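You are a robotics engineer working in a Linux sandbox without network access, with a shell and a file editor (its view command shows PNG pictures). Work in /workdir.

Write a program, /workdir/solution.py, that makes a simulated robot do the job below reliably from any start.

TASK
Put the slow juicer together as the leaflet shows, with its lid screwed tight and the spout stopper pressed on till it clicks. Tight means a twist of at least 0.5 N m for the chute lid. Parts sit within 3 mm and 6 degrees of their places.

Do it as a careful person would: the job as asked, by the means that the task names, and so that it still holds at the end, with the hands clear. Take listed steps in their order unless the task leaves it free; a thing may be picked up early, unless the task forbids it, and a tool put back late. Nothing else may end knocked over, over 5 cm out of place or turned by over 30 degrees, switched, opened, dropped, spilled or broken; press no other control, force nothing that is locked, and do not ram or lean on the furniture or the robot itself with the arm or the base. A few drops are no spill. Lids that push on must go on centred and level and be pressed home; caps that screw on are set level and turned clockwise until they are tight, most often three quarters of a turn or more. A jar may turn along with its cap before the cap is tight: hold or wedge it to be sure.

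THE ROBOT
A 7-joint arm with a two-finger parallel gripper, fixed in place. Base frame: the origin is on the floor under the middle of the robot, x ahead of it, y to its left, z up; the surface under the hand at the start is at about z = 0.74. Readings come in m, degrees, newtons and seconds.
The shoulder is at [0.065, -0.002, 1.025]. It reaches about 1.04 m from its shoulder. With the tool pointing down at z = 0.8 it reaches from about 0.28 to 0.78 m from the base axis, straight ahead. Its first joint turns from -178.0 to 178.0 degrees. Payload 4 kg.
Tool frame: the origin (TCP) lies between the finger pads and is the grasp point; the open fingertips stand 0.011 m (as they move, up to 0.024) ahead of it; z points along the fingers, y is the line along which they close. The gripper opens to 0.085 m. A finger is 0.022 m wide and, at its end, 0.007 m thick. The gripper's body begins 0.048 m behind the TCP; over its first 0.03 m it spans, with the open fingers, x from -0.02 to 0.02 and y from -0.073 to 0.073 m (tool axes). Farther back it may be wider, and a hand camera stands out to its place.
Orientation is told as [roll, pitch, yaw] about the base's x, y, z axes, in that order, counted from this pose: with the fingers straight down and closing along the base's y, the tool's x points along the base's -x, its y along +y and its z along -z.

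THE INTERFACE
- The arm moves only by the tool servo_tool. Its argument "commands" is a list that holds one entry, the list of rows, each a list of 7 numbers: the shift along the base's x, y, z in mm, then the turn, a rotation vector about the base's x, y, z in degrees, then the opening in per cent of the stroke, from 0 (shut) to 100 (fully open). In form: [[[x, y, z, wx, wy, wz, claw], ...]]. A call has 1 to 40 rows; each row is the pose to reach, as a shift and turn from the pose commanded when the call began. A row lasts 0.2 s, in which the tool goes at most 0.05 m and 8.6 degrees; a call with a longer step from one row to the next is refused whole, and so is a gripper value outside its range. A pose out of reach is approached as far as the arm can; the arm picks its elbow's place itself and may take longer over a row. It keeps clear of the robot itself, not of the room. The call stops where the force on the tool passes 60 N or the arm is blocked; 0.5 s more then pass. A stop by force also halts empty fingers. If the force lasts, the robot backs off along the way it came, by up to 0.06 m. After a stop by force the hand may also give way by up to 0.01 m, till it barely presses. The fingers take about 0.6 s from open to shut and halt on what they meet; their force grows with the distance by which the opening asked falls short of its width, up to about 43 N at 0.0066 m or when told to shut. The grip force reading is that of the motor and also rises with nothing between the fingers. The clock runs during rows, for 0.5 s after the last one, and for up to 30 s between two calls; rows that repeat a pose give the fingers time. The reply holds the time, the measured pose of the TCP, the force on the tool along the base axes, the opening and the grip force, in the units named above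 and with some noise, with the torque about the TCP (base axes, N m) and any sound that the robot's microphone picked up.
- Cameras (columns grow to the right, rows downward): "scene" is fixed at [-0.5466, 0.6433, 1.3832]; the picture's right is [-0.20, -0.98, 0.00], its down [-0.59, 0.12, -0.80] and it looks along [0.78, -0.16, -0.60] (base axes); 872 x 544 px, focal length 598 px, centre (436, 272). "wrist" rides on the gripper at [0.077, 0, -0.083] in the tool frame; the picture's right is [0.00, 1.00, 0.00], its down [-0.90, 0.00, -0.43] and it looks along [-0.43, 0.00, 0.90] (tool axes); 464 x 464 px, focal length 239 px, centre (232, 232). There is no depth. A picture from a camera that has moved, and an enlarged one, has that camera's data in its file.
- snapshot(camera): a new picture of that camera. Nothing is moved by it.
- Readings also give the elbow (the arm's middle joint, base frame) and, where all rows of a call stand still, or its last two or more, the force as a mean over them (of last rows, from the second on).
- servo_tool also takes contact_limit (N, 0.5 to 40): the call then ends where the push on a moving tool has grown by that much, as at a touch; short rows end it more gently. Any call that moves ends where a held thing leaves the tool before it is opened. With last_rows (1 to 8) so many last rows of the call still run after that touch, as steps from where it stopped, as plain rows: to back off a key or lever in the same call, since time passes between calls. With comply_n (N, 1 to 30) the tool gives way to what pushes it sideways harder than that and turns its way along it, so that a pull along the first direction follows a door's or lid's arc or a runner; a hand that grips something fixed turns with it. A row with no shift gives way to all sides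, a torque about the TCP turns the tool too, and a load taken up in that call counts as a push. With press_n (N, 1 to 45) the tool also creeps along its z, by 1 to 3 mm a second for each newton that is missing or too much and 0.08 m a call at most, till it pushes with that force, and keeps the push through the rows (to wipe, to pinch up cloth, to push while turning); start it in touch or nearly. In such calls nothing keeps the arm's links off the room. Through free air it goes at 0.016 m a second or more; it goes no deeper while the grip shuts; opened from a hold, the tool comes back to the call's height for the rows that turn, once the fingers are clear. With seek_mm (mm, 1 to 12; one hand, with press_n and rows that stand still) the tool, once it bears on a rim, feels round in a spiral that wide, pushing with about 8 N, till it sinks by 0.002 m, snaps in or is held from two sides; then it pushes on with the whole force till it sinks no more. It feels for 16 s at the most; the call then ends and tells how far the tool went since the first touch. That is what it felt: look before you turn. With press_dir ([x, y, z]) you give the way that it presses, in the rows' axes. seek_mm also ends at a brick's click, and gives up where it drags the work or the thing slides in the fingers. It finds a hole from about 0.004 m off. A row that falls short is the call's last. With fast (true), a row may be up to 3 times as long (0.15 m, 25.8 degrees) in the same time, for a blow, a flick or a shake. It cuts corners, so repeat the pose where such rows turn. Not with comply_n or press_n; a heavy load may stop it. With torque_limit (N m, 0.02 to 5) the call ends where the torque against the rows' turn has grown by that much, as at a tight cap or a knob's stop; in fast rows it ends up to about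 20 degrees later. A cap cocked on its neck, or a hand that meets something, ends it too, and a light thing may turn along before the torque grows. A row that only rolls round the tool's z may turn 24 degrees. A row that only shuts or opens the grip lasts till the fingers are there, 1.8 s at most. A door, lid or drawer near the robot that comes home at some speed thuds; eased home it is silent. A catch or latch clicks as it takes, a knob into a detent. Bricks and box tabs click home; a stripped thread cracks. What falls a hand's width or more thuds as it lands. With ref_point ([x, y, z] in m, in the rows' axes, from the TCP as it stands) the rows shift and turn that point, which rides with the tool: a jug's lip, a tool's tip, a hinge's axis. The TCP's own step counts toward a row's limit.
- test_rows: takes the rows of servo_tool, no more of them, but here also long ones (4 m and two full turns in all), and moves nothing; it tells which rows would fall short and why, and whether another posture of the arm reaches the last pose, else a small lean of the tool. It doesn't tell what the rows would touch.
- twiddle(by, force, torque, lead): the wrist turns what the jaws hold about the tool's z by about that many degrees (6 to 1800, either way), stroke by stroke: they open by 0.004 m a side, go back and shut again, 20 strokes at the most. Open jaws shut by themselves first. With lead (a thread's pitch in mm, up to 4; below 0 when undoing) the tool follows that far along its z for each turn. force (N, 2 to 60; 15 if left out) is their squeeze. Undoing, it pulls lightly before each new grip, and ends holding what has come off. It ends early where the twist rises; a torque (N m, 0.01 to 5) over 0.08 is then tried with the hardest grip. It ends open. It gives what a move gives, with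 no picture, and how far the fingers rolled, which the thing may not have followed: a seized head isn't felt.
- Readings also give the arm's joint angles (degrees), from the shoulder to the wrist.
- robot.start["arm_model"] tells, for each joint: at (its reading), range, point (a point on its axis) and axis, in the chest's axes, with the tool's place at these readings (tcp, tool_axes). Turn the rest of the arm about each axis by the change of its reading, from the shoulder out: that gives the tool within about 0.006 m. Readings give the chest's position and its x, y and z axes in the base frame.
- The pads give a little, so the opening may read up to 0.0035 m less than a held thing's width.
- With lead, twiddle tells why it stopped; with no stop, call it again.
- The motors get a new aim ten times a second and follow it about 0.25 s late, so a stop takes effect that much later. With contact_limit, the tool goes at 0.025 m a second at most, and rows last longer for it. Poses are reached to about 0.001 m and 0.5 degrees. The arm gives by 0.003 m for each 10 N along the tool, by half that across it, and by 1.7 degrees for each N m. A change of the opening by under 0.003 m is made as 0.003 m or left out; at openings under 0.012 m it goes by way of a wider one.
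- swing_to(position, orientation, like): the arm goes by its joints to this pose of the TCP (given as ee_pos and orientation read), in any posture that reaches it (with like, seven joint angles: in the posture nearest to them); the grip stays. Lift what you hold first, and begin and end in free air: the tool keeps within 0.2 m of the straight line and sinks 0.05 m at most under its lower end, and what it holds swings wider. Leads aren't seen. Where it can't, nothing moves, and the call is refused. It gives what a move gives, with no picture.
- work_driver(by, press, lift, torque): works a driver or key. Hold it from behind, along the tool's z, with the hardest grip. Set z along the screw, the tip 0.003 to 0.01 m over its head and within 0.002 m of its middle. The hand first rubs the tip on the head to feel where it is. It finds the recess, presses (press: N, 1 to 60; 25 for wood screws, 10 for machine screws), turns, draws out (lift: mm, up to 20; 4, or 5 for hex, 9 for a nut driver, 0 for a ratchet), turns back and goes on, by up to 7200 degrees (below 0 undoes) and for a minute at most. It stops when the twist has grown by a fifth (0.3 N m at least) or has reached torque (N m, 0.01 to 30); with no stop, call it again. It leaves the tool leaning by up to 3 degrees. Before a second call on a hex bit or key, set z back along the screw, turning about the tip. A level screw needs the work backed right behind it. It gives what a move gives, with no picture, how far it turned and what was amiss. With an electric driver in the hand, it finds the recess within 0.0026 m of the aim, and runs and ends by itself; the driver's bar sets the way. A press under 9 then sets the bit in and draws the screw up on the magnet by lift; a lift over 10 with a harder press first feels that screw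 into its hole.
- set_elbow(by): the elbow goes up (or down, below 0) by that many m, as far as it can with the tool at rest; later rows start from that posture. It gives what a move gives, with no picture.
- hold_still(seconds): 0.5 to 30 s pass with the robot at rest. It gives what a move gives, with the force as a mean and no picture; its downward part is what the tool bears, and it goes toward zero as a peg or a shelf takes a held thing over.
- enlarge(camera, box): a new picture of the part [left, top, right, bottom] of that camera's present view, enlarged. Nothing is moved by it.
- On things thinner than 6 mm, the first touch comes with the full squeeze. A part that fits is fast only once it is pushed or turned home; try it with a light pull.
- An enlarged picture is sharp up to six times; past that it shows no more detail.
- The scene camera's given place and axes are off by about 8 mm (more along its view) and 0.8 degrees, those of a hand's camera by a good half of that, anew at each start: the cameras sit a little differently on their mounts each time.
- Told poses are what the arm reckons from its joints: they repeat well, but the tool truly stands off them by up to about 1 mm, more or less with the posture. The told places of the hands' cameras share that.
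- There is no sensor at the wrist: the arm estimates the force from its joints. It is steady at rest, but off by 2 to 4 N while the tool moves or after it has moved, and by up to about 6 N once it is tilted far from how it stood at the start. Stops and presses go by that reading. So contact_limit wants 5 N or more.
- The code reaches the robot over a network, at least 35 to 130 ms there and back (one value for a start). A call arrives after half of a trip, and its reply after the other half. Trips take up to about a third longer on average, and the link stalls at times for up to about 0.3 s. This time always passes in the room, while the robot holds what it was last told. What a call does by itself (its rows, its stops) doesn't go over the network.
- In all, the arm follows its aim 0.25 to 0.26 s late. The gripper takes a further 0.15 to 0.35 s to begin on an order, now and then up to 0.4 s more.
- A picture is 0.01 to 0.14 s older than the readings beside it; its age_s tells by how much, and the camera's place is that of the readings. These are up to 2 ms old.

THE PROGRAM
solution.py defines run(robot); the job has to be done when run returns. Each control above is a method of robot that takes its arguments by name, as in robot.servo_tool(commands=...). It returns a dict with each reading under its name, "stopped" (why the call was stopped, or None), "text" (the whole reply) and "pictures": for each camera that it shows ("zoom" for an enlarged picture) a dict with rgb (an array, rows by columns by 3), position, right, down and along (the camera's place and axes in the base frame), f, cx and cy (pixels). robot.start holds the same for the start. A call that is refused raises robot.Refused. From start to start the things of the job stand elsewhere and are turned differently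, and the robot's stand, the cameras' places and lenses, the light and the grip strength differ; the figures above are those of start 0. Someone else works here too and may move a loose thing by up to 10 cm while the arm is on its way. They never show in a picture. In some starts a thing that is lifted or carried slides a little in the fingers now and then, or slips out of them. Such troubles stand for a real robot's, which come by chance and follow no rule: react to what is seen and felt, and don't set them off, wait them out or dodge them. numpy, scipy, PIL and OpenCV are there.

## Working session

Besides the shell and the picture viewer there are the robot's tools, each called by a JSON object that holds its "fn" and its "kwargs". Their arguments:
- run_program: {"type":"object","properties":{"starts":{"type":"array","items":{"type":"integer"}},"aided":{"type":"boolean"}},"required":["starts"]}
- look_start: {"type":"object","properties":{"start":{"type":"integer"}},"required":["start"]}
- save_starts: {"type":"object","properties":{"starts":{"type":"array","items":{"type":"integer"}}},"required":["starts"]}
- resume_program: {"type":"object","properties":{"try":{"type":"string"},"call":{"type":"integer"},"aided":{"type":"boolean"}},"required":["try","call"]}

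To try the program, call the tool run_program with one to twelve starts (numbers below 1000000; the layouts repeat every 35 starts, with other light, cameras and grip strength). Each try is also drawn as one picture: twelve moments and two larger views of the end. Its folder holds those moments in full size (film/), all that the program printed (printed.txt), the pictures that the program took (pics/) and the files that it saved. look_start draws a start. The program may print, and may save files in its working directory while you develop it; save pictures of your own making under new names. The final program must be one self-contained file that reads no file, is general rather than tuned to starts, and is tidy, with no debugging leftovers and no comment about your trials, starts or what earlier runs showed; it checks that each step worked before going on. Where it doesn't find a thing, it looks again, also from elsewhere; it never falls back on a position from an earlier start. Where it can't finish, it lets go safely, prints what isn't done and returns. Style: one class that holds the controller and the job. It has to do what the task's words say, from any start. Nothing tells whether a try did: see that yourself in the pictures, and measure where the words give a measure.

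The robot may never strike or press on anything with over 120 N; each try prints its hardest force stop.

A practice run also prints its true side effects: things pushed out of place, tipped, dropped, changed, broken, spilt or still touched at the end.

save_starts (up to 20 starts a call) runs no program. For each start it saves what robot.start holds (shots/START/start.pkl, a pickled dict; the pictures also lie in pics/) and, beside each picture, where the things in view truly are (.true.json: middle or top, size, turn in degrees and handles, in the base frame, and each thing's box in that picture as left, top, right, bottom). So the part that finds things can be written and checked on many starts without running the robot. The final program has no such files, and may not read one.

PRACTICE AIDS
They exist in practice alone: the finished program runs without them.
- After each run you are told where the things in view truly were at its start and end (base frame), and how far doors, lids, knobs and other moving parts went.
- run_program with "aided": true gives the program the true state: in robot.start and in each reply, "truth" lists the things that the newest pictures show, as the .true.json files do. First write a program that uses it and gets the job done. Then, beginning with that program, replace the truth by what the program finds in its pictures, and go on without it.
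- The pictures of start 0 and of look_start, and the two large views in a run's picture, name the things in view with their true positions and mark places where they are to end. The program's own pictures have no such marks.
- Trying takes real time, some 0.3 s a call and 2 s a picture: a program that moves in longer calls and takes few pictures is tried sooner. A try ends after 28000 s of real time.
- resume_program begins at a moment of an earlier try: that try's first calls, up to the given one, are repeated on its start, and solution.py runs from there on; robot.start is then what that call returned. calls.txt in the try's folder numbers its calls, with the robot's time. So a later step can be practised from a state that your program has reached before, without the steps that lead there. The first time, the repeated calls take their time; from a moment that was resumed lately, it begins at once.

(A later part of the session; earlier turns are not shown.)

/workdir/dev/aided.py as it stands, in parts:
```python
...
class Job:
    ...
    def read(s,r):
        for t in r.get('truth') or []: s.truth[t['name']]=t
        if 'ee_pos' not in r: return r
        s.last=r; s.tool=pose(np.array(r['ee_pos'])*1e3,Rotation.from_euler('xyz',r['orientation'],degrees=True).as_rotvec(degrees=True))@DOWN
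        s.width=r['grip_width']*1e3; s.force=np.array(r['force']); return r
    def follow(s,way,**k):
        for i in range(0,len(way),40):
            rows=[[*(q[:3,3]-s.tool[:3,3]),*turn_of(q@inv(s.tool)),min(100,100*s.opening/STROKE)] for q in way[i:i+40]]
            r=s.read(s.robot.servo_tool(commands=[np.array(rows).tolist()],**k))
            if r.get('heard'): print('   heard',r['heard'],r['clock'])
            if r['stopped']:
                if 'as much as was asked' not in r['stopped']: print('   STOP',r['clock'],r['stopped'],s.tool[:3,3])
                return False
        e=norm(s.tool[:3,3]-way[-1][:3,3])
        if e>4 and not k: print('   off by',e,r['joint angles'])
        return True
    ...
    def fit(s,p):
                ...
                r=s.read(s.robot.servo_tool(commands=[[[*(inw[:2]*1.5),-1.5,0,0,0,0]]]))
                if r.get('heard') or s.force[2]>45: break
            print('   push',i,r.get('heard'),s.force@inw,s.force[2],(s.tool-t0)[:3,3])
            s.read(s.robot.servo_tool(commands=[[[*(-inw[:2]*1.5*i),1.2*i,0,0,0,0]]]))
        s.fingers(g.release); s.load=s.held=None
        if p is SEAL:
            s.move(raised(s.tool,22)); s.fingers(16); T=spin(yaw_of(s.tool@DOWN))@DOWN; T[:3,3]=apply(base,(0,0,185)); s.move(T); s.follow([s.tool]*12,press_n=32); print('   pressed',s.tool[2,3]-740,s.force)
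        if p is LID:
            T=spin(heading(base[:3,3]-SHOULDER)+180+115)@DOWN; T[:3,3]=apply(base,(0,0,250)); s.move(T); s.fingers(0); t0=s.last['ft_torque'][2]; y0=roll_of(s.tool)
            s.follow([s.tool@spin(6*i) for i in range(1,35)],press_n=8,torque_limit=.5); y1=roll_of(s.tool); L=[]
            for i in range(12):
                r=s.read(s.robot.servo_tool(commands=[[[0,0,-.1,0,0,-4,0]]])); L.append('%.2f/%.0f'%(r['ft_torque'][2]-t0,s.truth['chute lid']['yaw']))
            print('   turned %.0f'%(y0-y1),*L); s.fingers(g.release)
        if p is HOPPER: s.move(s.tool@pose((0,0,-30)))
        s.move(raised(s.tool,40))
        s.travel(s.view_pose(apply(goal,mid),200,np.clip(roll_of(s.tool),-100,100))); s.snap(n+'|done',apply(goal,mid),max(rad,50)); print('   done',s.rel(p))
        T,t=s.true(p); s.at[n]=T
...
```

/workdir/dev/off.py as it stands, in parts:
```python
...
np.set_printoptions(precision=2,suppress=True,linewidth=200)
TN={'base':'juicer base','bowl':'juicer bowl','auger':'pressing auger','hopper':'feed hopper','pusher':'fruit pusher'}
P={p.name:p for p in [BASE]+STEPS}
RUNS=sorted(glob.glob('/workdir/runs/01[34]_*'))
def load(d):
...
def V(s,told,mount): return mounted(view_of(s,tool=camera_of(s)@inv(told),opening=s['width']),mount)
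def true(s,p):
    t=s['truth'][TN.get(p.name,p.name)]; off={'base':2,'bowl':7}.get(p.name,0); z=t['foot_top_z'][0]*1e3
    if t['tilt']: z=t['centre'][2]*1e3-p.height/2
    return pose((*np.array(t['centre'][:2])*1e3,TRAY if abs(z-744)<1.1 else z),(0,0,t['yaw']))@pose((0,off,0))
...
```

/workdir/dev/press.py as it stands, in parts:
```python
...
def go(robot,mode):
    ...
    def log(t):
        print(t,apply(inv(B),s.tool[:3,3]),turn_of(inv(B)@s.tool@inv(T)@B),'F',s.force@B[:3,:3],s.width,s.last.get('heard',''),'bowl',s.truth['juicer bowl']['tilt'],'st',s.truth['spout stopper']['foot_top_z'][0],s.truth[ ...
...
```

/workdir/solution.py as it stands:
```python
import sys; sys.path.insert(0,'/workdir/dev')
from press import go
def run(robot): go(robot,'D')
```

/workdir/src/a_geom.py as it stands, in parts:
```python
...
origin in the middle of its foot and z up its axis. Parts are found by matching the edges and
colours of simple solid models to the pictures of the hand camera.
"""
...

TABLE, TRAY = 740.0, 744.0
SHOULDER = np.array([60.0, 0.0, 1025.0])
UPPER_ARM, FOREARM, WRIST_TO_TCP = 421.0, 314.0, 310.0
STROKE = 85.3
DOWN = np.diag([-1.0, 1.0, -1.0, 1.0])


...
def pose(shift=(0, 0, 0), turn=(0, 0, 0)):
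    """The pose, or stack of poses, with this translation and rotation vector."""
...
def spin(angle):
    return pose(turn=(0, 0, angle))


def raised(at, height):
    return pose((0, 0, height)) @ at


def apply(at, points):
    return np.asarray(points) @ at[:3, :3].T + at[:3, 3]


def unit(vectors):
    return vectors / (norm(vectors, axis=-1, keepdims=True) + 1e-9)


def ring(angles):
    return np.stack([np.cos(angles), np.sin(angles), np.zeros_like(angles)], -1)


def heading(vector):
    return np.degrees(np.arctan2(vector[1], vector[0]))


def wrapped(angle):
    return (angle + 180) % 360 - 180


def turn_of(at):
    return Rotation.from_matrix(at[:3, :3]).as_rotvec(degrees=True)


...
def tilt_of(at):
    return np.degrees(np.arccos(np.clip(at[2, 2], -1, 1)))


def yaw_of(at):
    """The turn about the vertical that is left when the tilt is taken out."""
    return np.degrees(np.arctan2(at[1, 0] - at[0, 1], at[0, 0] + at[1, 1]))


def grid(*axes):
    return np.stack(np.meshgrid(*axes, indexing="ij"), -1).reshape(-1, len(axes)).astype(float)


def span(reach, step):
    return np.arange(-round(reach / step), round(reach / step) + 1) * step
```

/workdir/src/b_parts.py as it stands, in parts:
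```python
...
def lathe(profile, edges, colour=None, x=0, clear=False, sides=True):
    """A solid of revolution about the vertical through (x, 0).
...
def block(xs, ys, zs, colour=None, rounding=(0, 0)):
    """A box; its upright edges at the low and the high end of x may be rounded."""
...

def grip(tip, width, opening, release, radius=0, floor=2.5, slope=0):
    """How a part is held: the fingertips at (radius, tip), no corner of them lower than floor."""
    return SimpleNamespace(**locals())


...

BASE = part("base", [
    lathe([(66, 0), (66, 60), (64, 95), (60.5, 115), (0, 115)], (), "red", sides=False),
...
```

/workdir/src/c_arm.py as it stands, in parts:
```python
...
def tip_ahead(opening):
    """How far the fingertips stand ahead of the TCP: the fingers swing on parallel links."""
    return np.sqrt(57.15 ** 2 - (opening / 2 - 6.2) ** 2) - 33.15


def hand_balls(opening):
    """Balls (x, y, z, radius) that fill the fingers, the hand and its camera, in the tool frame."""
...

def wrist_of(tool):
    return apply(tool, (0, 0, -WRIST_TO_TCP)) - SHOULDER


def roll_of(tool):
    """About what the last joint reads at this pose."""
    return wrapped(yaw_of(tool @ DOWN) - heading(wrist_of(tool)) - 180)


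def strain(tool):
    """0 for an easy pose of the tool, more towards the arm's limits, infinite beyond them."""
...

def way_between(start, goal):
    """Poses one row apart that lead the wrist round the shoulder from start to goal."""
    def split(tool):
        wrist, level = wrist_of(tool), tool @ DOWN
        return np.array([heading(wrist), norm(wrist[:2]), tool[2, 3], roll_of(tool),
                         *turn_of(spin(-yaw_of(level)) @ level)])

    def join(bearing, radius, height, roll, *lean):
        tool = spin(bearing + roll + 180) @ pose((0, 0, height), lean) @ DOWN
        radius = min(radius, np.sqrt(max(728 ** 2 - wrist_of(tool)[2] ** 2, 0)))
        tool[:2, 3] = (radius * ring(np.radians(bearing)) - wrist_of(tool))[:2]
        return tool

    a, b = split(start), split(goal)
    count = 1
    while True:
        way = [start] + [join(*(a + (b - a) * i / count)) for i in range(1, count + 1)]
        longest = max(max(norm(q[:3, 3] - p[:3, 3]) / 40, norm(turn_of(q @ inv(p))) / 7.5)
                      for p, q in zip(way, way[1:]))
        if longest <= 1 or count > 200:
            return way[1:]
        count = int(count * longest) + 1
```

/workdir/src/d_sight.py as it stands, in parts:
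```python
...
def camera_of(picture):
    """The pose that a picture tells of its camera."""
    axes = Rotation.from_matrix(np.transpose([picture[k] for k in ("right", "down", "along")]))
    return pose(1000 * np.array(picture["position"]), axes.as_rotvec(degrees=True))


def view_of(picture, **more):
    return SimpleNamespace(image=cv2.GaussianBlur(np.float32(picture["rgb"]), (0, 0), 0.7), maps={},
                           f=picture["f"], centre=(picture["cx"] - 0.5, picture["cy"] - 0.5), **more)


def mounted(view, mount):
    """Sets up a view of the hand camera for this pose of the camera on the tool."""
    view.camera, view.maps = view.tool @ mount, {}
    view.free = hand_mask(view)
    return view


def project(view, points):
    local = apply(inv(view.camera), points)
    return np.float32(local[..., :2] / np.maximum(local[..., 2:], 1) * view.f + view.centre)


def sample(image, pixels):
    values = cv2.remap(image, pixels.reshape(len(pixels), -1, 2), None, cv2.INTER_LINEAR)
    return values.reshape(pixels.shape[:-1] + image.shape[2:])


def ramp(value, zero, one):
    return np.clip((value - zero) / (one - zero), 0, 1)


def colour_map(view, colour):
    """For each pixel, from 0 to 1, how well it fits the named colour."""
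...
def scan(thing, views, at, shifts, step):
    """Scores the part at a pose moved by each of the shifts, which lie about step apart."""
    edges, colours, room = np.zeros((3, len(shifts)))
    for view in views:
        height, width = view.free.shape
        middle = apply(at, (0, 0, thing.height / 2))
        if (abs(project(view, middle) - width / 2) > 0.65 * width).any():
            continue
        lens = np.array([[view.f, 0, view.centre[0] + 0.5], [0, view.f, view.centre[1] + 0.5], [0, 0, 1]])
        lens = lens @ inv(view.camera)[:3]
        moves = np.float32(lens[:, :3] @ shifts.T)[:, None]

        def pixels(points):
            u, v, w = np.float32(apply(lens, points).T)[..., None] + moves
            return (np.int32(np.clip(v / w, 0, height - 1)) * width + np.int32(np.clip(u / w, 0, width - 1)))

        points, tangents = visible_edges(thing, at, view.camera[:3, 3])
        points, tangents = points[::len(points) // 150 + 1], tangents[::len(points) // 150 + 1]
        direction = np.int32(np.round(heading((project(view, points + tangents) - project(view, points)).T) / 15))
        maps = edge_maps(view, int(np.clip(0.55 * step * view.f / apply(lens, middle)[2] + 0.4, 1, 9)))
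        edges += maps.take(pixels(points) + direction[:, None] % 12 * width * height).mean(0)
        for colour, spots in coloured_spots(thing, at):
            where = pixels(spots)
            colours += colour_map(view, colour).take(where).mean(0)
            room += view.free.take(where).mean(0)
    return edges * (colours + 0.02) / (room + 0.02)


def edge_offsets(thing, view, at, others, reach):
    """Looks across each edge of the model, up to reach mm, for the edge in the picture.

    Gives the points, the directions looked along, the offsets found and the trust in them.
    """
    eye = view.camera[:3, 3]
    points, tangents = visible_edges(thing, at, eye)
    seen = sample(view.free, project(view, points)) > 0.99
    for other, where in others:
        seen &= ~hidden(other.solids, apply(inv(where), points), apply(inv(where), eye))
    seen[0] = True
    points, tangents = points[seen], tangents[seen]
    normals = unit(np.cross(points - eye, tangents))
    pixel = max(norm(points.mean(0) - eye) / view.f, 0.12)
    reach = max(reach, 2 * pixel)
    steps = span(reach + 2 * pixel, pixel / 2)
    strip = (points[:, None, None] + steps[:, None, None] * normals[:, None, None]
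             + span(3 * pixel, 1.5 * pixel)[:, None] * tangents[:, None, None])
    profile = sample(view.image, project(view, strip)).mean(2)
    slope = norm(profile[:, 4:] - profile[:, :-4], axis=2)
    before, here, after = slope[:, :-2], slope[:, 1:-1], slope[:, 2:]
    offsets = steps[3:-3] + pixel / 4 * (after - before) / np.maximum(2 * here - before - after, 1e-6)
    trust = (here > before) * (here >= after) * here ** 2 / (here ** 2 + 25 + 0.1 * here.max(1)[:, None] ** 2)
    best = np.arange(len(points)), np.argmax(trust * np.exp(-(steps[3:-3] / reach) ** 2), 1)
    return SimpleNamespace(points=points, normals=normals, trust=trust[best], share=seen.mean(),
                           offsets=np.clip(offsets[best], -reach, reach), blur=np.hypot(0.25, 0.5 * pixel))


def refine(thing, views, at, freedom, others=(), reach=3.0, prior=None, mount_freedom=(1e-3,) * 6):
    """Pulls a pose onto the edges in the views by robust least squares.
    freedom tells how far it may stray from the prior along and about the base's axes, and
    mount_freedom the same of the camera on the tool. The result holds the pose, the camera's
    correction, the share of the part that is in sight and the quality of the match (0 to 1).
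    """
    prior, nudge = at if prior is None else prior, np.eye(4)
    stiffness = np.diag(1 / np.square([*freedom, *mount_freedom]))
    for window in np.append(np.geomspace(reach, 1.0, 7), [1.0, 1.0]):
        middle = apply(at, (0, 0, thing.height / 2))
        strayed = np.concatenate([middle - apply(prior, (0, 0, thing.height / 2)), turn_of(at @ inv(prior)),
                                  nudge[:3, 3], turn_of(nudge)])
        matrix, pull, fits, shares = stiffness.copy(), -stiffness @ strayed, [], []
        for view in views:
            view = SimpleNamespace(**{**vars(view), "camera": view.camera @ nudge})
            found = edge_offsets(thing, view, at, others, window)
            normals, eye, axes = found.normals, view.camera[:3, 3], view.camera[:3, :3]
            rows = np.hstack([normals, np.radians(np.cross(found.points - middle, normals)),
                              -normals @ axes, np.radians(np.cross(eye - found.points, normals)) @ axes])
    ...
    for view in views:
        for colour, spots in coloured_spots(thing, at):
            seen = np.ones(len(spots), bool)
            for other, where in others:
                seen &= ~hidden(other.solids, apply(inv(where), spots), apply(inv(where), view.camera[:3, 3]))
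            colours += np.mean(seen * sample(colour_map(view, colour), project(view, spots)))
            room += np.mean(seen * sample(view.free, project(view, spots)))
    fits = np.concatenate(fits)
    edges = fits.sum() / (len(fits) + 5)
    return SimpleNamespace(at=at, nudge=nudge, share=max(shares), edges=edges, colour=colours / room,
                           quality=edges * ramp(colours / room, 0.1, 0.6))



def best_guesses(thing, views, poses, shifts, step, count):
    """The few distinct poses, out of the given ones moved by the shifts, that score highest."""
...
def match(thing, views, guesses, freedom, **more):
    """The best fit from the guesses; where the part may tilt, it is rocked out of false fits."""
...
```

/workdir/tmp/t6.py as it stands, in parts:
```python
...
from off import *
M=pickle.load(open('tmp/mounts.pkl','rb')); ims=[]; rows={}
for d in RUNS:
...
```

View /workdir/tmp/a.png

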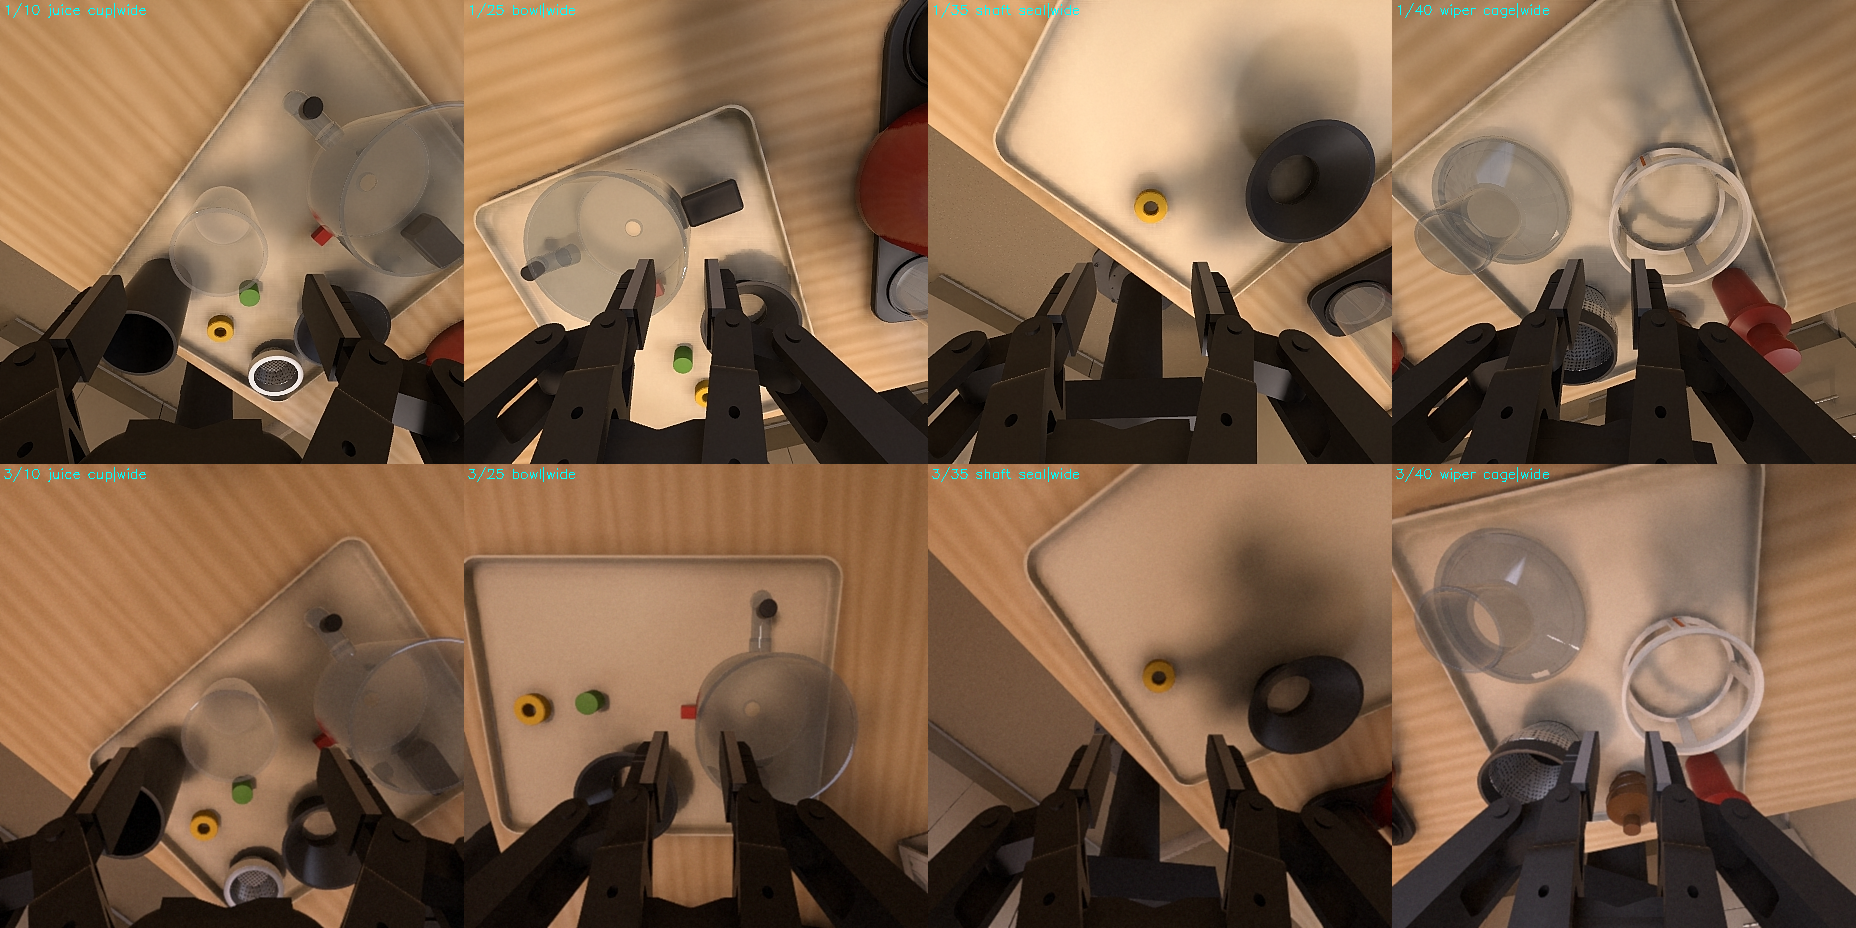

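```bash
cd /workdir && cat > tmp/t7.py <<'E'
import sys; sys.path.insert(0,'dev')
from off import *
M=pickle.load(open('tmp/mounts.pkl','rb')); T_={};F_={}
for d in RUNS[::2]:
    S,told=load(d); m,B=M[d]
    for p in STEPS:
        ss=[s for s in S if s['tag']==p.name+'|hover'][:1]
        for s in ss:
            if s['truth'][TN.get(p.name,p.name)]['tilt']: continue
            v=V(s,told,m); T=true(s,p)
            T_.setdefault(p.name,[]).append(refine(p,[v],T,(5,5,2,.3,.3,5)).quality)
            for q in STEPS:
                if q is p: continue
                sh=grid(span(30,4),span(30,4),[0]); sh=sh[norm(sh+T[:3,3]-true(s,q)[:3,3],axis=1)>20]
                r=match(q,[v],best_guesses(q,[v],[T],sh,4,2),(5,5,2,.3,.3,5))
                F_.setdefault(q.name,[]).append((r.quality,p.name,r.share))
for k in T_: print('%16s'%k,np.sort(T_[k]),*['%.2f %s %.1f,'%x for x in sorted(F_[k])[::-1][:3]])
E
python3 tmp/t7.py > tmp/o1.txt &
cp src/d_sight.py tmp/d_old.py; sleep 3
python3 - <<'E'
s=open('/workdir/src/d_sight.py').read()
a=s.index("    profile = sample(view.image, project(view, strip)).mean(2)"); b=s.index("    best = np.arange(len(points))")
s=s[:a]+'''    strip = sample(view.image, project(view, strip))
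    slope = norm((strip[:, 4:] - strip[:, :-4]).mean(2), axis=2)
    skew = norm(strip[:, 3:-3, -1] - strip[:, 3:-3, 0], axis=2)
    before, here, after = slope[:, :-2], slope[:, 1:-1], slope[:, 2:]
    offsets = steps[3:-3] + pixel / 4 * (after - before) / np.maximum(2 * here - before - after, 1e-6)
    doubt = 12 + 0.1 * here.max(1)[:, None] ** 2 + 0.7 * skew ** 2
    trust = (here > before) * (here >= after) * here ** 2 / (here ** 2 + doubt)
'''+s[b:]
open('/workdir/src/d_sight.py','w').write(s)
E
python3 tmp/t7.py > tmp/o2.txt; wait; cat tmp/o1.txt; echo; cat tmp/o2.txt
```

```text
       juice cup [0.58 0.64 0.65 0.67 0.69] 0.44 foam sieve 0.8, 0.44 wiper cage 1.0, 0.40 foam sieve 0.7,
        pulp cup [0.73 0.75 0.76 0.79 0.79] 0.52 strainer basket 0.7, 0.47 strainer basket 0.8, 0.46 strainer basket 0.8,
      foam sieve [0.79 0.8  0.81 0.81 0.82] 0.54 strainer basket 1.0, 0.49 strainer basket 1.0, 0.43 strainer basket 1.0,
            bowl [0.51 0.59 0.59 0.63 0.64] 0.44 shaft seal 0.1, 0.41 shaft seal 0.1, 0.40 shaft seal 0.1,
   spout stopper [0.73 0.82 0.84 0.84 0.84] 0.28 bowl 0.2, 0.14 bowl 0.0, 0.12 bowl 0.1,
      shaft seal [0.8  0.8  0.81 0.82 0.82] 0.09 bowl 0.2, 0.07 bowl 0.0, 0.00 bowl 0.3,
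      wiper cage [0.73 0.74 0.75 0.76 0.77] 0.38 foam sieve 0.3, 0.37 foam sieve 0.4, 0.36 strainer basket 0.7,
 strainer basket [0.72 0.77 0.79 0.79 0.8 ] 0.39 foam sieve 0.5, 0.31 hopper 0.8, 0.30 hopper 0.9,
           auger [0.68 0.7  0.71 0.71 0.73] 0.24 pulp cup 1.0, 0.20 bowl 0.0, 0.19 shaft seal 0.9,
       chute lid [0.58 0.6  0.64 0.65 0.65] 0.40 foam sieve 0.5, 0.38 foam sieve 0.5, 0.37 foam sieve 0.5,
          hopper [0.69 0.73 0.76 0.77] 0.43 strainer basket 0.9, 0.41 strainer basket 0.9, 0.41 strainer basket 0.9,
          pusher [0.71 0.73 0.73 0.74 0.74] 0.32 bowl 0.1, 0.14 bowl 0.2, 0.12 hopper 0.6,

       juice cup [0.57 0.63 0.65 0.65 0.67] 0.42 wiper cage 1.0, 0.34 foam sieve 0.8, 0.33 wiper cage 1.0,
        pulp cup [0.73 0.75 0.76 0.78 0.78] 0.40 strainer basket 0.7, 0.39 hopper 0.8, 0.37 strainer basket 0.9,
      foam sieve [0.77 0.79 0.79 0.8  0.81] 0.40 strainer basket 1.0, 0.38 strainer basket 1.0, 0.36 strainer basket 1.0,
            bowl [0.47 0.55 0.56 0.59 0.61] 0.46 shaft seal 0.1, 0.41 shaft seal 0.1, 0.37 shaft seal 0.1,
   spout stopper [0.74 0.82 0.83 0.84 0.84] 0.34 bowl 0.2, 0.14 bowl 0.1, 0.03 bowl 0.1,
      shaft seal [0.79 0.79 0.8  0.81 0.81] 0.11 bowl 0.2, 0.04 bowl 0.0, 0.00 bowl 0.3,
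      wiper cage [0.71 0.71 0.74 0.74 0.74] 0.30 strainer basket 0.8, 0.30 strainer basket 0.7, 0.28 spout stopper 0.3,
 strainer basket [0.71 0.75 0.76 0.77 0.78] 0.31 hopper 1.0, 0.30 hopper 0.8, 0.27 foam sieve 0.4,
           auger [0.67 0.69 0.69 0.7  0.71] 0.20 bowl 0.0, 0.19 pulp cup 1.0, 0.18 shaft seal 0.9,
       chute lid [0.55 0.59 0.62 0.63 0.64] 0.33 wiper cage 0.9, 0.32 wiper cage 0.9, 0.32 foam sieve 0.5,
          hopper [0.68 0.73 0.75 0.77] 0.37 strainer basket 0.9, 0.36 strainer basket 0.9, 0.36 strainer basket 0.9,
          pusher [0.68 0.7  0.71 0.71 0.73] 0.27 bowl 0.1, 0.09 hopper 0.6, 0.08 bowl 0.2,
```

```bash
cd /workdir && python3 - <<'E'
s=open('src/b_parts.py').read()
a=s.index("def grip(")
s=s[:a]+'''def grip(z, bite, width, release=12, leans=(0, 60), radius=0, slope=0, floor=-np.inf):
    """A way to hold a part: the pads meet at (radius, z) and reach bite past that point.

    The fingers may lean off the part's axis by leans, keep above floor and open by release to let go.
    """
    opening, release = min(STROKE, width + 21), width + release
    return SimpleNamespace(**locals())


def seat(host, x, z, entry, caught, drop=0):
    """Where a part's foot ends: at x on its host and z over the table.

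    It may first touch at the height entry, can only go home from under caught, and is let go drop early.
    """
    return SimpleNamespace(**locals())


def part(name, solids, seat=None, grips=(), keyed=False):
    """Only the first grip suits the seat; the others serve to stand a fallen part up."""
    skin = np.vstack([solid.skin for solid in solids])
    radius, height = np.vstack([solid.profile for solid in solids if solid.faces is None]).max(0)
    middle = np.array([0, 0, height / 2])
    size = norm(skin - middle, axis=1).max()
    good_fit = 0.42 if solids[0].clear else 0.48
    return SimpleNamespace(**locals())


BASE = part("base", [
    lathe([(66, 0), (66, 60), (64, 95), (60.5, 115), (0, 115)], (), "red", sides=False),
    lathe([(61.2, 115.2), (61.2, 122.3), (58, 122.5), (56.5, 119.5)], (0, 1, 2)),
    lathe([(6.1, 115), (6.1, 151.5), (4, 155), (0, 155)], (1, 2)),
    block((-149.8, 149.8), (-44.4, 44.4), (1, 9.4), "black", (22, 40)),
    block((-13, -8), (-70, -60), (108, 133), "black"),
    block((8, 13), (-70, -60), (108, 133), "black"),
], keyed=True)
CUP = [(0, 0), (30, 0), (31.5, 85), (28.5, 85), (27, 4), (0, 4)]
CUP_GRIPS = [grip(75, 15, 62.4, 14), grip(20, 15, 60.7, leans=(60, 170))]
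JUICE_CUP = part("juice cup", [lathe(CUP, (1, 2, 3, 4), "pale", clear=True)],
                 seat(BASE, -108, 9.7, 14, 12), CUP_GRIPS)
PULP_CUP = part("pulp cup", [lathe(CUP, (1, 2, 3), "black")], seat(BASE, 108, 9.7, 14, 12), CUP_GRIPS)
SIEVE = part("foam sieve", [
    lathe([(0, 0), (20, 0), (26.5, 15.5), (31.5, 16), (31.4, 24), (25.6, 24), (24, 16), (18, 2), (0, 2)],
          (1, 3, 4, 5), "pale"),
], seat(JUICE_CUP, 0, 79, 95, 92, drop=8), [grip(20, 11, 62.8), grip(17, 11, 62.8, leans=(60, 170))])
BOWL = part("bowl", [
    lathe([(7, 0), (55.5, 1), (55.6, 74.8), (52.5, 75), (52.5, 4.5), (7.2, 3.6)], (1, 2, 3, 4, 5), clear=True),
    lathe([(7, 28), (7, 39), (0, 39)], (1,), "black", x=-88),
    block((55, 103), (-12, 12), (12, 33), "black"),
    block((-6, 6), (-69, -56), (9.5, 17.7), "red"),
], seat(BASE, 0, 115, 155, 119), [grip(64, 17, 4, 14, (0, 50), radius=54)], keyed=True)
STOPPER = part("spout stopper", [
    lathe([(7.5, 0), (10.5, 0), (10.5, 18), (0, 18)], (0, 1, 2), "green"),
], seat(BOWL, -88, 149, 155, 153.5, drop=4), [grip(13, 8.5, 20.8), grip(8, 8.5, 20.8, leans=(30, 170))])
SEAL = part("shaft seal", [
    lathe([(6.5, 0), (14, 0), (15, 1), (15, 11), (14, 12), (6.5, 11.2), (6.5, 0)], (0, 2, 3, 5), "yellow"),
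], seat(BASE, 0, 120, 155, 152, drop=25), [grip(8.8, 5.8, 30, 8)])
CAGE = part("wiper cage", [
    lathe([(46, 48.3), (50.8, 48.3), (50.8, 58), (48, 58), (46, 55), (46, 48.3)], (0, 1, 2, 3), "pale"),
    lathe([(46, 0), (50.8, 2), (50.8, 8), (46, 8), (46, 0)], (0, 1, 2, 3), "pale"),
], seat(BOWL, 0, 120, 190, 186, drop=23),
    [grip(55.5, 5.5, 6, 8, radius=48.5), grip(3, 5.5, 6, 8, (120, 170), radius=48.5)])
BASKET = part("strainer basket", [
    lathe([(44.5, 52), (44.8, 65.7), (41.8, 66), (41.4, 52.5)], (0, 1, 2, 3), "black"),
    lathe([(41.4, 52.5), (28, 4), (16.4, 3), (16.4, 0), (30, 0), (43.5, 52)], (2, 4)),
], seat(CAGE, 0, 120, 190, 170, drop=19),
    [grip(62.5, 7.5, 4.8, 8, radius=43), grip(4, 8, 63, leans=(60, 170))])
AUGER = part("auger", [
    lathe([(0, 0), (22, 0), (27, 38), (12, 48.3)], (2, 3), "brown", sides=False),
    lathe([(12, 48.3), (9, 48.3), (9, 60), (0, 60)], (1, 2), "brown"),
], seat(BASE, 0, 132, 186, 149), [grip(56.5, 6.5, 18, floor=48), grip(34, 10, 54, leans=(0, 170))])
LID = part("chute lid", [
    lathe([(59.5, 0), (59.5, 13), (58.9, 13.6), (23.5, 30), (23.4, 80), (21, 80), (21, 28.2), (56.3, 10)],
          (0, 2, 4, 5, 6, 7), "pale", clear=True),
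], seat(BOWL, 0, 180, 193, 188, drop=5), [grip(69, 19, 47.2, 15, (0, 100), floor=33)])
HOPPER = part("hopper", [
    lathe([(24.7, 0.8), (28, 0), (28.2, 17.5), (46.5, 38.5), (46.5, 40), (43, 40), (21.1, 17), (21.1, 14),
           (24.7, 14), (24.7, 0.8)], (0, 1, 4, 5, 6), "black"),
], seat(LID, 0, 246, 260, 255),
    [grip(32.5, 9, 5.6, 16, (0, 35), radius=38.6, slope=44), grip(5, 8, 56.3, leans=(80, 170))])
PUSHER = part("pusher", [
    lathe([(0, 0), (20, 0), (20, 62), (26, 63), (26, 65.6), (13, 71), (13, 83), (16.1, 90), (15, 96), (0, 96)],
          (1, 4, 7, 8), "red"),
], seat(HOPPER, 0, 206, 286, 250), [grip(90, 11, 31.6, 14, floor=73), grip(20, 10, 40, leans=(60, 170))])
STEPS = [JUICE_CUP, PULP_CUP, SIEVE, BOWL, STOPPER, SEAL, CAGE, BASKET, AUGER, LID, HOPPER, PUSHER]


'''
open('src/b_parts.py','w').write(s)

s=open('src/c_arm.py').read()
a=s.index("def way_between")
s=s[:a]+'''def hand_over(point, roll, lean=0):
    """The tool at a point, pointing down but for a lean away from the robot."""
    return pose(point, (0, 0, heading(point - SHOULDER))) @ pose(turn=(0, -lean, 0)) @ spin(180 + roll) @ DOWN


def drawn_back(tool, distance):
    return tool @ pose((0, 0, -distance))


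def crowding(tool, opening, obstacles):
    """0 where the hand has room on its way in, more the nearer it comes to the obstacles or the trays."""
    balls = hand_balls(opening)
    centres, radii = apply(tool, balls[:, :3]), balls[:, 3]
    gaps = np.min([obstacles.query(centres - back * tool[:3, 2], distance_upper_bound=60)[0]
                   for back in (0, 25)], 0)
    gaps = np.minimum(gaps, np.where(radii > 10, centres[:, 2] - TRAY_RIM, np.inf)) - radii
    return np.sum(np.maximum(0, 12 - gaps) ** 2 / 60 + 10 * np.maximum(0, 1 - gaps))


def hold_on(thing, grip, at, yaw, flip, lean):
    """The tool's pose in a part's frame, as deep as the fingertips can go, or None."""
    pivot = (spin(yaw) @ pose((0, grip.radius, grip.z), (-grip.slope, 0, 0)) @ spin(flip)
             @ pose(turn=(0, lean, 0)) @ DOWN)
    if tilt_of(at @ pivot @ DOWN) > STEEPEST_LEAN:
        return None
    ground = apply(at, thing.skin)[:, 2].min() + 2
    balls = np.array([ball for ball in hand_balls(grip.width) if ball[3] > 10])
    for across in (0, -7, 7):
        for bite in np.arange(grip.bite, 2.4, -1):
            tips = grid((across - 11, across + 11), (-grip.width / 2 - 7, grip.width / 2 + 7), [bite])
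            if apply(pivot, tips)[:, 2].min() >= grip.floor and apply(at @ pivot, tips)[:, 2].min() >= ground:
                hold = pivot @ pose((across, 0, bite - tip_ahead(grip.width)))
                if (thing.tree.query(apply(hold, balls[:, :3]))[0] > balls[:, 3]).all():
                    return hold
    return None


'''+s[a:]
open('src/c_arm.py','w').write(s)
s=open('src/b_parts.py').read()
s=s.replace("    middle = np.array([0, 0, height / 2])\n","    middle, tree = np.array([0, 0, height / 2]), cKDTree(skin)\n")
s=s.replace('''

BASE = part(''','''

def resting(thing, turned, place):
    """The part, turned like that, with its middle over a place and its lowest point level with it."""
    x, y, _ = apply(turned, thing.middle)
    return pose(np.subtract(place, (x, y, apply(turned, thing.skin)[:, 2].min()))) @ turned


BASE = part(''',1)
open('src/b_parts.py','w').write(s)

s=open('src/a_geom.py').read()
s=s.replace("TABLE, TRAY = 740.0, 744.0","TABLE, TRAY, TRAY_RIM, OVER_PARTS = 740.0, 744.0, 756.0, 850.0").replace("STROKE = 85.3\n","STROKE = 85.3\nSTEEPEST_LEAN = 63.0\n")
s=s.replace('''def apply(at''','''def swung(at, pivot, turn):
    return pose(pivot, turn) @ pose(np.negative(pivot)) @ at


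def apply(at''')
s+='''def tumbles(step):
    """Turns that point a part's axis every way, about step apart."""
    return [spin(yaw) @ pose(turn=(0, tilt, 0)) for tilt in range(0, 181, step)
            for yaw in np.linspace(0, 360, int(360 / step * np.sin(np.radians(tilt))) + 1, endpoint=False)]


'''
open('src/a_geom.py','w').write(s)

s=open('src/d_sight.py').read()
s=s.replace("apply(at, (0, 0, thing.height / 2))","apply(at, thing.middle)").replace("apply(prior, (0, 0, thing.height / 2))","apply(prior, thing.middle)")
a=s.index("    edges = fits.sum()")
s=s[:a]+'''    quality = fits.sum() / (len(fits) + 5) * ramp(colours / room, 0.1, 0.5) * ramp(max(shares), 0, 0.25)
    return SimpleNamespace(at=at, nudge=nudge, share=max(shares), quality=quality,
                           evidence=quality * len(fits) ** 0.2)


def best_guesses(thing, views, poses, shifts, step, count, apart=0):
    """The best few (score, pose) out of the given poses moved by the shifts."""
    ranked, best = [], []
    for at in poses:
        scores = scan(thing, views, at, shifts, step)
        for _ in range(count):
            top = scores.argmax()
            ranked.append((scores[top], pose(shifts[top]) @ at))
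            scores[norm(shifts - shifts[top], axis=1) < max(apart, 2.5 * step)] = -np.inf
    for score, at in sorted(ranked, key=lambda entry: -entry[0]):
        if len(best) < count and all(norm(apply(at - other, thing.middle)) >= apart for _, other in best):
            best.append((score, at))
    return best


def sweep(thing, views, poses, shifts, step, count, apart=0):
    """Like best_guesses, where a keyed part may be turned any way about its axis."""
    if not thing.keyed:
        return best_guesses(thing, views, poses, shifts, step, count, apart)
    body = part(thing.name, [s for s in thing.solids if s.faces is None and not s.centre.any()])
    turned = [best_guesses(thing, views, [at @ spin(yaw) for yaw in range(0, 360, 5)], np.zeros((1, 3)), step + 2, 1)[0]
              for _, at in best_guesses(body, views, poses, shifts, step, count + 2, apart)]
    return sorted(turned, key=lambda entry: -entry[0])[:count]


def match(thing, views, guesses, freedom, **more):
    """The best fit from the guesses; where the part may tilt, it is rocked out of false fits."""
    def best_of(poses):
        return max((refine(thing, views, at, freedom, **more) for at in poses), key=lambda fit: fit.evidence)

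    best = best_of(at for _, at in guesses)
    if max(freedom[3:5]) > 1:
        best = best_of([best.at] + [best.at @ swung(np.eye(4), (0, 0, z), 3 * axis) for z in (0, thing.height)
                                    for axis in ring(np.radians(np.arange(0, 360, 60)))])
    return best


def red_patch(view):
    """Where the largest red patch in a view lies that could be the base, or None."""
    red = cv2.morphologyEx(np.uint8(colour_map(view, "red") > 0.5), cv2.MORPH_OPEN, np.ones((7, 7)))
    _, _, sizes, middles = cv2.connectedComponentsWithStats(red)
    for index in np.argsort(-sizes[1:, cv2.CC_STAT_AREA]) + 1:
        ray = view.camera[:3, :3] @ np.append((middles[index] - view.centre) / view.f, 1)
        depth = (TABLE + 85 - view.camera[2, 3]) / min(ray[2], -0.01)
        point = view.camera[:3, 3] + depth * ray
        if 3500 < sizes[index, cv2.CC_STAT_AREA] * (depth / view.f) ** 2 < 45000 and in_reach(point):
            return point
    return None


def calibrated(views, rough, mount):
    """Fits the base and the camera's place on the tool to views taken from several sides.

    The camera's error turns with the hand while the base stays, which tells the two apart.
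    """
    crown = part("crown", BASE.solids[1:3])
    rows, seen = [], []
    for view in views:
        shifts = grid(span(39, 3), span(39, 3), span(24, 4)) @ view.camera[:3, :3].T
        fit = match(crown, [view], best_guesses(crown, [view], [rough], shifts, 3, 3), (20, 20, 20, 0.1, 0.1, 0.1))
        rows.append(fit.quality ** 2 * np.hstack([np.eye(3)[:, :2], -view.camera[:3, :3]]))
        seen.append(fit.quality ** 2 * (fit.at[:3, 3] - (0, 0, TABLE)))
    x, y, *error = np.linalg.lstsq(np.vstack(rows), np.concatenate(seen), rcond=None)[0]
    return pose((x, y, TABLE)), mount @ pose(error)


'''
s=s.replace('''def view_of(picture, **more):
    return SimpleNamespace(image=cv2.GaussianBlur(np.float32(picture["rgb"]), (0, 0), 0.7), maps={},
                           f=picture["f"], centre=(picture["cx"] - 0.5, picture["cy"] - 0.5), **more)''','''def view_of(picture, **more):
    image = cv2.GaussianBlur(np.float32(picture["rgb"]), (0, 0), 0.7)
    return SimpleNamespace(image=image, free=np.ones_like(image[..., 0]), maps={}, camera=camera_of(picture),
                           f=picture["f"], centre=(picture["cx"] - 0.5, picture["cy"] - 0.5), **more)''')
open('src/d_sight.py','w').write(s)
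s=open('src/c_arm.py').read()
s=s.replace('''def wrist_of(''','''def in_reach(points):
    return abs(norm((points - SHOULDER)[..., :2], axis=-1) - 600) < 370


def wrist_of(''')
open('src/c_arm.py','w').write(s)
E
cat > src/e_job.py <<'E'
# ---------------------------------------------------------------- the job

# How far a fit may stray from its guess, along and about x, y and z.
STANDING, ANY_WAY, IN_HAND = (6, 6, 2, 0.3, 0.3, 5), (6, 6, 6, 5, 5, 5), (4, 1, 4, 3, 4, 3)
TOUCH = 8                       # N
TIGHT, FIRMLY_TIGHT = 0.6, 0.8  # N m
ATTEMPTS = 12


class Assembler:
    """Drives the robot through the job.

    InterruptedError tells of a setback after which a step is tried again, RuntimeError of giving up.
    """

    def __init__(self, robot):
        self.robot = robot
        self.opening = STROKE
        self.heard = ""
        self.at = {}            # by name, the pose in which a part was last seen
        self.done = []          # the names of the parts that are fitted
        self.parking = []       # places on the trays, each with the radius that it has room for
        self.failed = []        # tool poses at which a grip came to nothing
        self.load = None        # the part in the hand: its grip, its pose in the tool frame, its origin
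        self.read(robot.start)
        self.lens = view_of(robot.start["pictures"]["wrist"])
        self.mount = self.told_mount = inv(self.tool) @ self.lens.camera

    # ---- moving

    def read(self, reply):
        turn = Rotation.from_euler("xyz", reply["orientation"], degrees=True).as_rotvec(degrees=True)
        self.tool = pose(1000 * np.array(reply["ee_pos"]), turn) @ DOWN
        self.width = 1000 * reply["grip_width"]
        self.force, self.twist = np.array(reply["force"]), reply["ft_torque"][2]
        self.heard += str(reply.get("heard") or "")

    def servo(self, rows, **limits):
        """Runs rows of shifts and turns; False if one of the limits ended them."""
        claw = 100 * min(1.0, self.opening / STROKE)
        reply = self.robot.servo_tool(commands=[[[*map(float, row), claw] for row in rows]], **limits)
        self.read(reply)
        stop = reply["stopped"] or ""
        if self.load and ("left the tool" in stop or self.width < self.load.least_width):
            raise InterruptedError(f"the {self.load.thing.name} slipped")
        if stop and not limits:
            raise InterruptedError(stop)
        return not stop

    def follow(self, way, **limits):
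        return all(self.servo([(*(tool - self.tool)[:3, 3], *turn_of(tool @ inv(self.tool)))
                               for tool in way[first:first + 40]], **limits)
                   for first in range(0, len(way), 40))

    def move(self, goal, **limits):
        return self.follow(way_between(self.tool, goal), **limits)

    def fingers(self, opening):
        self.opening = opening
        self.servo(np.zeros((2, 6)))

    def others(self, thing=None):
        """Each part that has been seen, with its pose, but for this one and the one in the hand."""
        return [(other, self.at[other.name]) for other in [BASE] + STEPS
                if other.name in self.at and other is not thing]

    def cloud(self, thing=None):
        return np.vstack([np.zeros((1, 3))] + [apply(at, other.skin) for other, at in self.others(thing)])

    def travel(self, goal):
        """Goes up, across and down to a pose, with the hand and its load clear of all parts."""
        cloud, balls = self.cloud()[::5], np.vstack([hand_balls(self.width), hand_balls(self.opening)])
        if self.load:
            skin = apply(self.load.held, self.load.thing.skin[::7])
            balls = np.vstack([balls, np.c_[skin, np.full(len(skin), 5)]])
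        height = max(self.tool[2, 3], goal[2, 3])
        for tool in way_between(self.tool, goal):
            centres = apply(tool, balls[:, :3])
            near = norm(centres[:, None, :2] - cloud[:, :2], axis=2) < balls[:, 3:] + 25
            levels = np.where(near, cloud[:, 2] + 25, 0).max(1, initial=OVER_PARTS)
            height = max(height, tool[2, 3] + max(levels + balls[:, 3] - centres[:, 2]))
        way = [self.tool]
        for corner in (raised(self.tool, height - self.tool[2, 3]), raised(goal, height - goal[2, 3]), goal):
            way += way_between(way[-1], corner)
        self.follow(way[1:])
        if norm((self.tool - goal)[:3, 3]) > 8 or norm(turn_of(self.tool @ inv(goal))) > 4:
            raise InterruptedError("the arm fell short")

    def back_off(self):
        """Frees the hand after a setback; a part that it still holds goes back where it came from."""
        if self.load:
            self.read(self.robot.hold_still(seconds=2))
            load = self.load
            try:
                if self.width > load.least_width:
                    self.travel(raised(load.origin @ inv(load.held), 30))
                    self.move(load.origin @ inv(load.held), contact_limit=TOUCH)
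            except InterruptedError as setback:
                print(f"While putting the {load.thing.name} back: {setback}.")
            self.release()
        elif self.tool[2, 3] < SHOULDER[2] + 50:
            self.move(drawn_back(self.tool, 45), contact_limit=3 * TOUCH)

    # ---- looking

    def picture(self, point=None, radius=None):
        """A view from the hand camera: all of it, or enlarged to that radius about a point."""
        if point is None:
            picture = self.robot.snapshot(camera="wrist")["pictures"]["wrist"]
        else:
            self.lens.camera, size = self.tool @ self.mount, len(self.lens.free)
            half = int(np.clip(self.lens.f * radius / apply(inv(self.lens.camera), point)[2], size / 12 + 1, size / 2))
            u, v = (int(np.clip(value, half, size - half)) for value in project(self.lens, point))
            box = [u - half, v - half, u + half, v + half]
            picture = self.robot.enlarge(camera="wrist", box=box)["pictures"]["zoom"]
        view = view_of(picture, tool=camera_of(picture) @ inv(self.told_mount), opening=self.width)
        return mounted(view, self.mount)

    def close_up(self, thing, at, margin=15):
        return self.picture(apply(at, thing.middle), thing.size + margin)

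    def face(self, point, distance, roll, least_lean=0):
        """Brings the camera to about that distance from a point."""
        obstacles, choices = cKDTree(self.cloud()), []
        for lean, farther in grid(range(-30, 60, 5), range(-60, 160, 20)):
            tool = hand_over(point, roll, lean)
            tool = pose(point - apply(tool @ self.mount, (distance + farther) * np.array([0, -0.15, 1]))) @ tool
            low = max(0, OVER_PARTS + 20 - tool[2, 3])
            choices.append((abs(lean - least_lean) / 10 + abs(farther) / 30 + low / 5 + strain(tool)
                            + crowding(raised(tool, -20), STROKE, obstacles), tool))
        if not self.load:
            self.opening = STROKE
        self.travel(min(choices, key=lambda choice: choice[0])[1])

    def find_base(self):
        """Finds the base and, by it, where the hand camera really sits."""
        hint = red_patch(view_of(self.robot.start["pictures"]["scene"]))
        places = [SHOULDER * (1, 1, 0) + (0, 0, TABLE) + 520 * ring(np.radians(a)) for a in (35, 75, -5, 115, -45)]
        for place in ([] if hint is None else [hint]) + places:
            self.face(place, 380, 0)
            view = self.picture()
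            patch = red_patch(view)
            if patch is None:
                continue
            rough = sweep(BASE, [view], [pose((*patch[:2], TABLE))], grid(span(70, 7), span(70, 7), [0]), 7, 1)[0][1]
            top, close, wide = apply(rough, (0, 0, 100)), [], []
            for roll, distance in ((110, 330), (40, 230), (-40, 330), (-110, 230)):
                self.face(top, distance, roll)
                wide.append(self.picture())
                close.append(self.picture(top, 120))
            at, mount = calibrated(close, rough, self.mount)
            views = [mounted(view, mount) for view in close + wide]
            fit = match(BASE, views, sweep(BASE, wide, [at], np.zeros((1, 3)), 4, 1, apart=1),
                        (20, 20, 0.3, 0.05, 0.05, 5), mount_freedom=(10, 10, 10, 1, 1, 1))
            if fit.quality > BASE.good_fit:
                self.at[BASE.name], self.mount = fit.at, mount @ fit.nudge
                return
        raise RuntimeError("the base is nowhere to be seen")

    def lookouts(self):
        """Places on the table on either side of the base."""
        out = (self.at[BASE.name][:3, 3] - SHOULDER)[:2]
        return [SHOULDER * (1, 1, 0) + (0, 0, TRAY) + (norm(out) + farther) * ring(np.radians(heading(out) + aside))
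                for aside, farther in ((-38, 20), (35, 110), (-22, 60), (50, 90), (-55, 20), (18, 130))]

    def unoccupied(self, thing, places):
        """Which of the places no other part stands on."""
        return cKDTree(self.cloud(thing)[:, :2]).query(places[:, :2])[0] > 0.6 * thing.radius

    def spot(self, things, view, places, least_score=0.08):
        """Finds those of the things that stand on one of the places; each find is checked enlarged."""
        places = places[in_reach(places) & (sample(view.free, project(view, places)) > 0)]
        guesses, found = [], []
        for thing in things:
            free = places[self.unoccupied(thing, places)]
            for score, at in sweep(thing, [view], [np.eye(4)], free, 5, 6, apart=15) if len(free) else ():
                if score > least_score:
                    guesses.append((score, thing, refine(thing, [view], at, STANDING, reach=4)))
        for _, thing, fit in sorted(guesses, key=lambda guess: -guess[0] * guess[2].quality ** 2):
            if thing.name not in found and fit.quality > 0.22 and self.unoccupied(thing, fit.at[None, :3, 3])[0]:
                close = [self.close_up(thing, fit.at)]
                nearby = best_guesses(thing, close, [fit.at], grid(span(6, 2), span(6, 2), [0]), 2, 2)
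                fit = match(thing, close, nearby, STANDING, others=self.others(thing))
                if fit.quality > thing.good_fit:
                    self.at[thing.name] = fit.at
                    found.append(thing.name)
        return found

    def survey(self):
        """Finds the parts on the trays, and notes where a part could be set down."""
        for place in self.lookouts():
            missing = [thing for thing in STEPS if thing.name not in self.at]
            if missing:
                self.face(place, 420, 0, least_lean=15)
                self.spot(missing, self.picture(), place + grid(span(330, 5), span(330, 5), [0]))
        homes = np.array([at[:3, 3] for _, at in self.others(BASE)])
        for thing, at in self.others(BASE):
            centre = homes[norm(homes - at[:3, 3], axis=1) < 240].mean(0)
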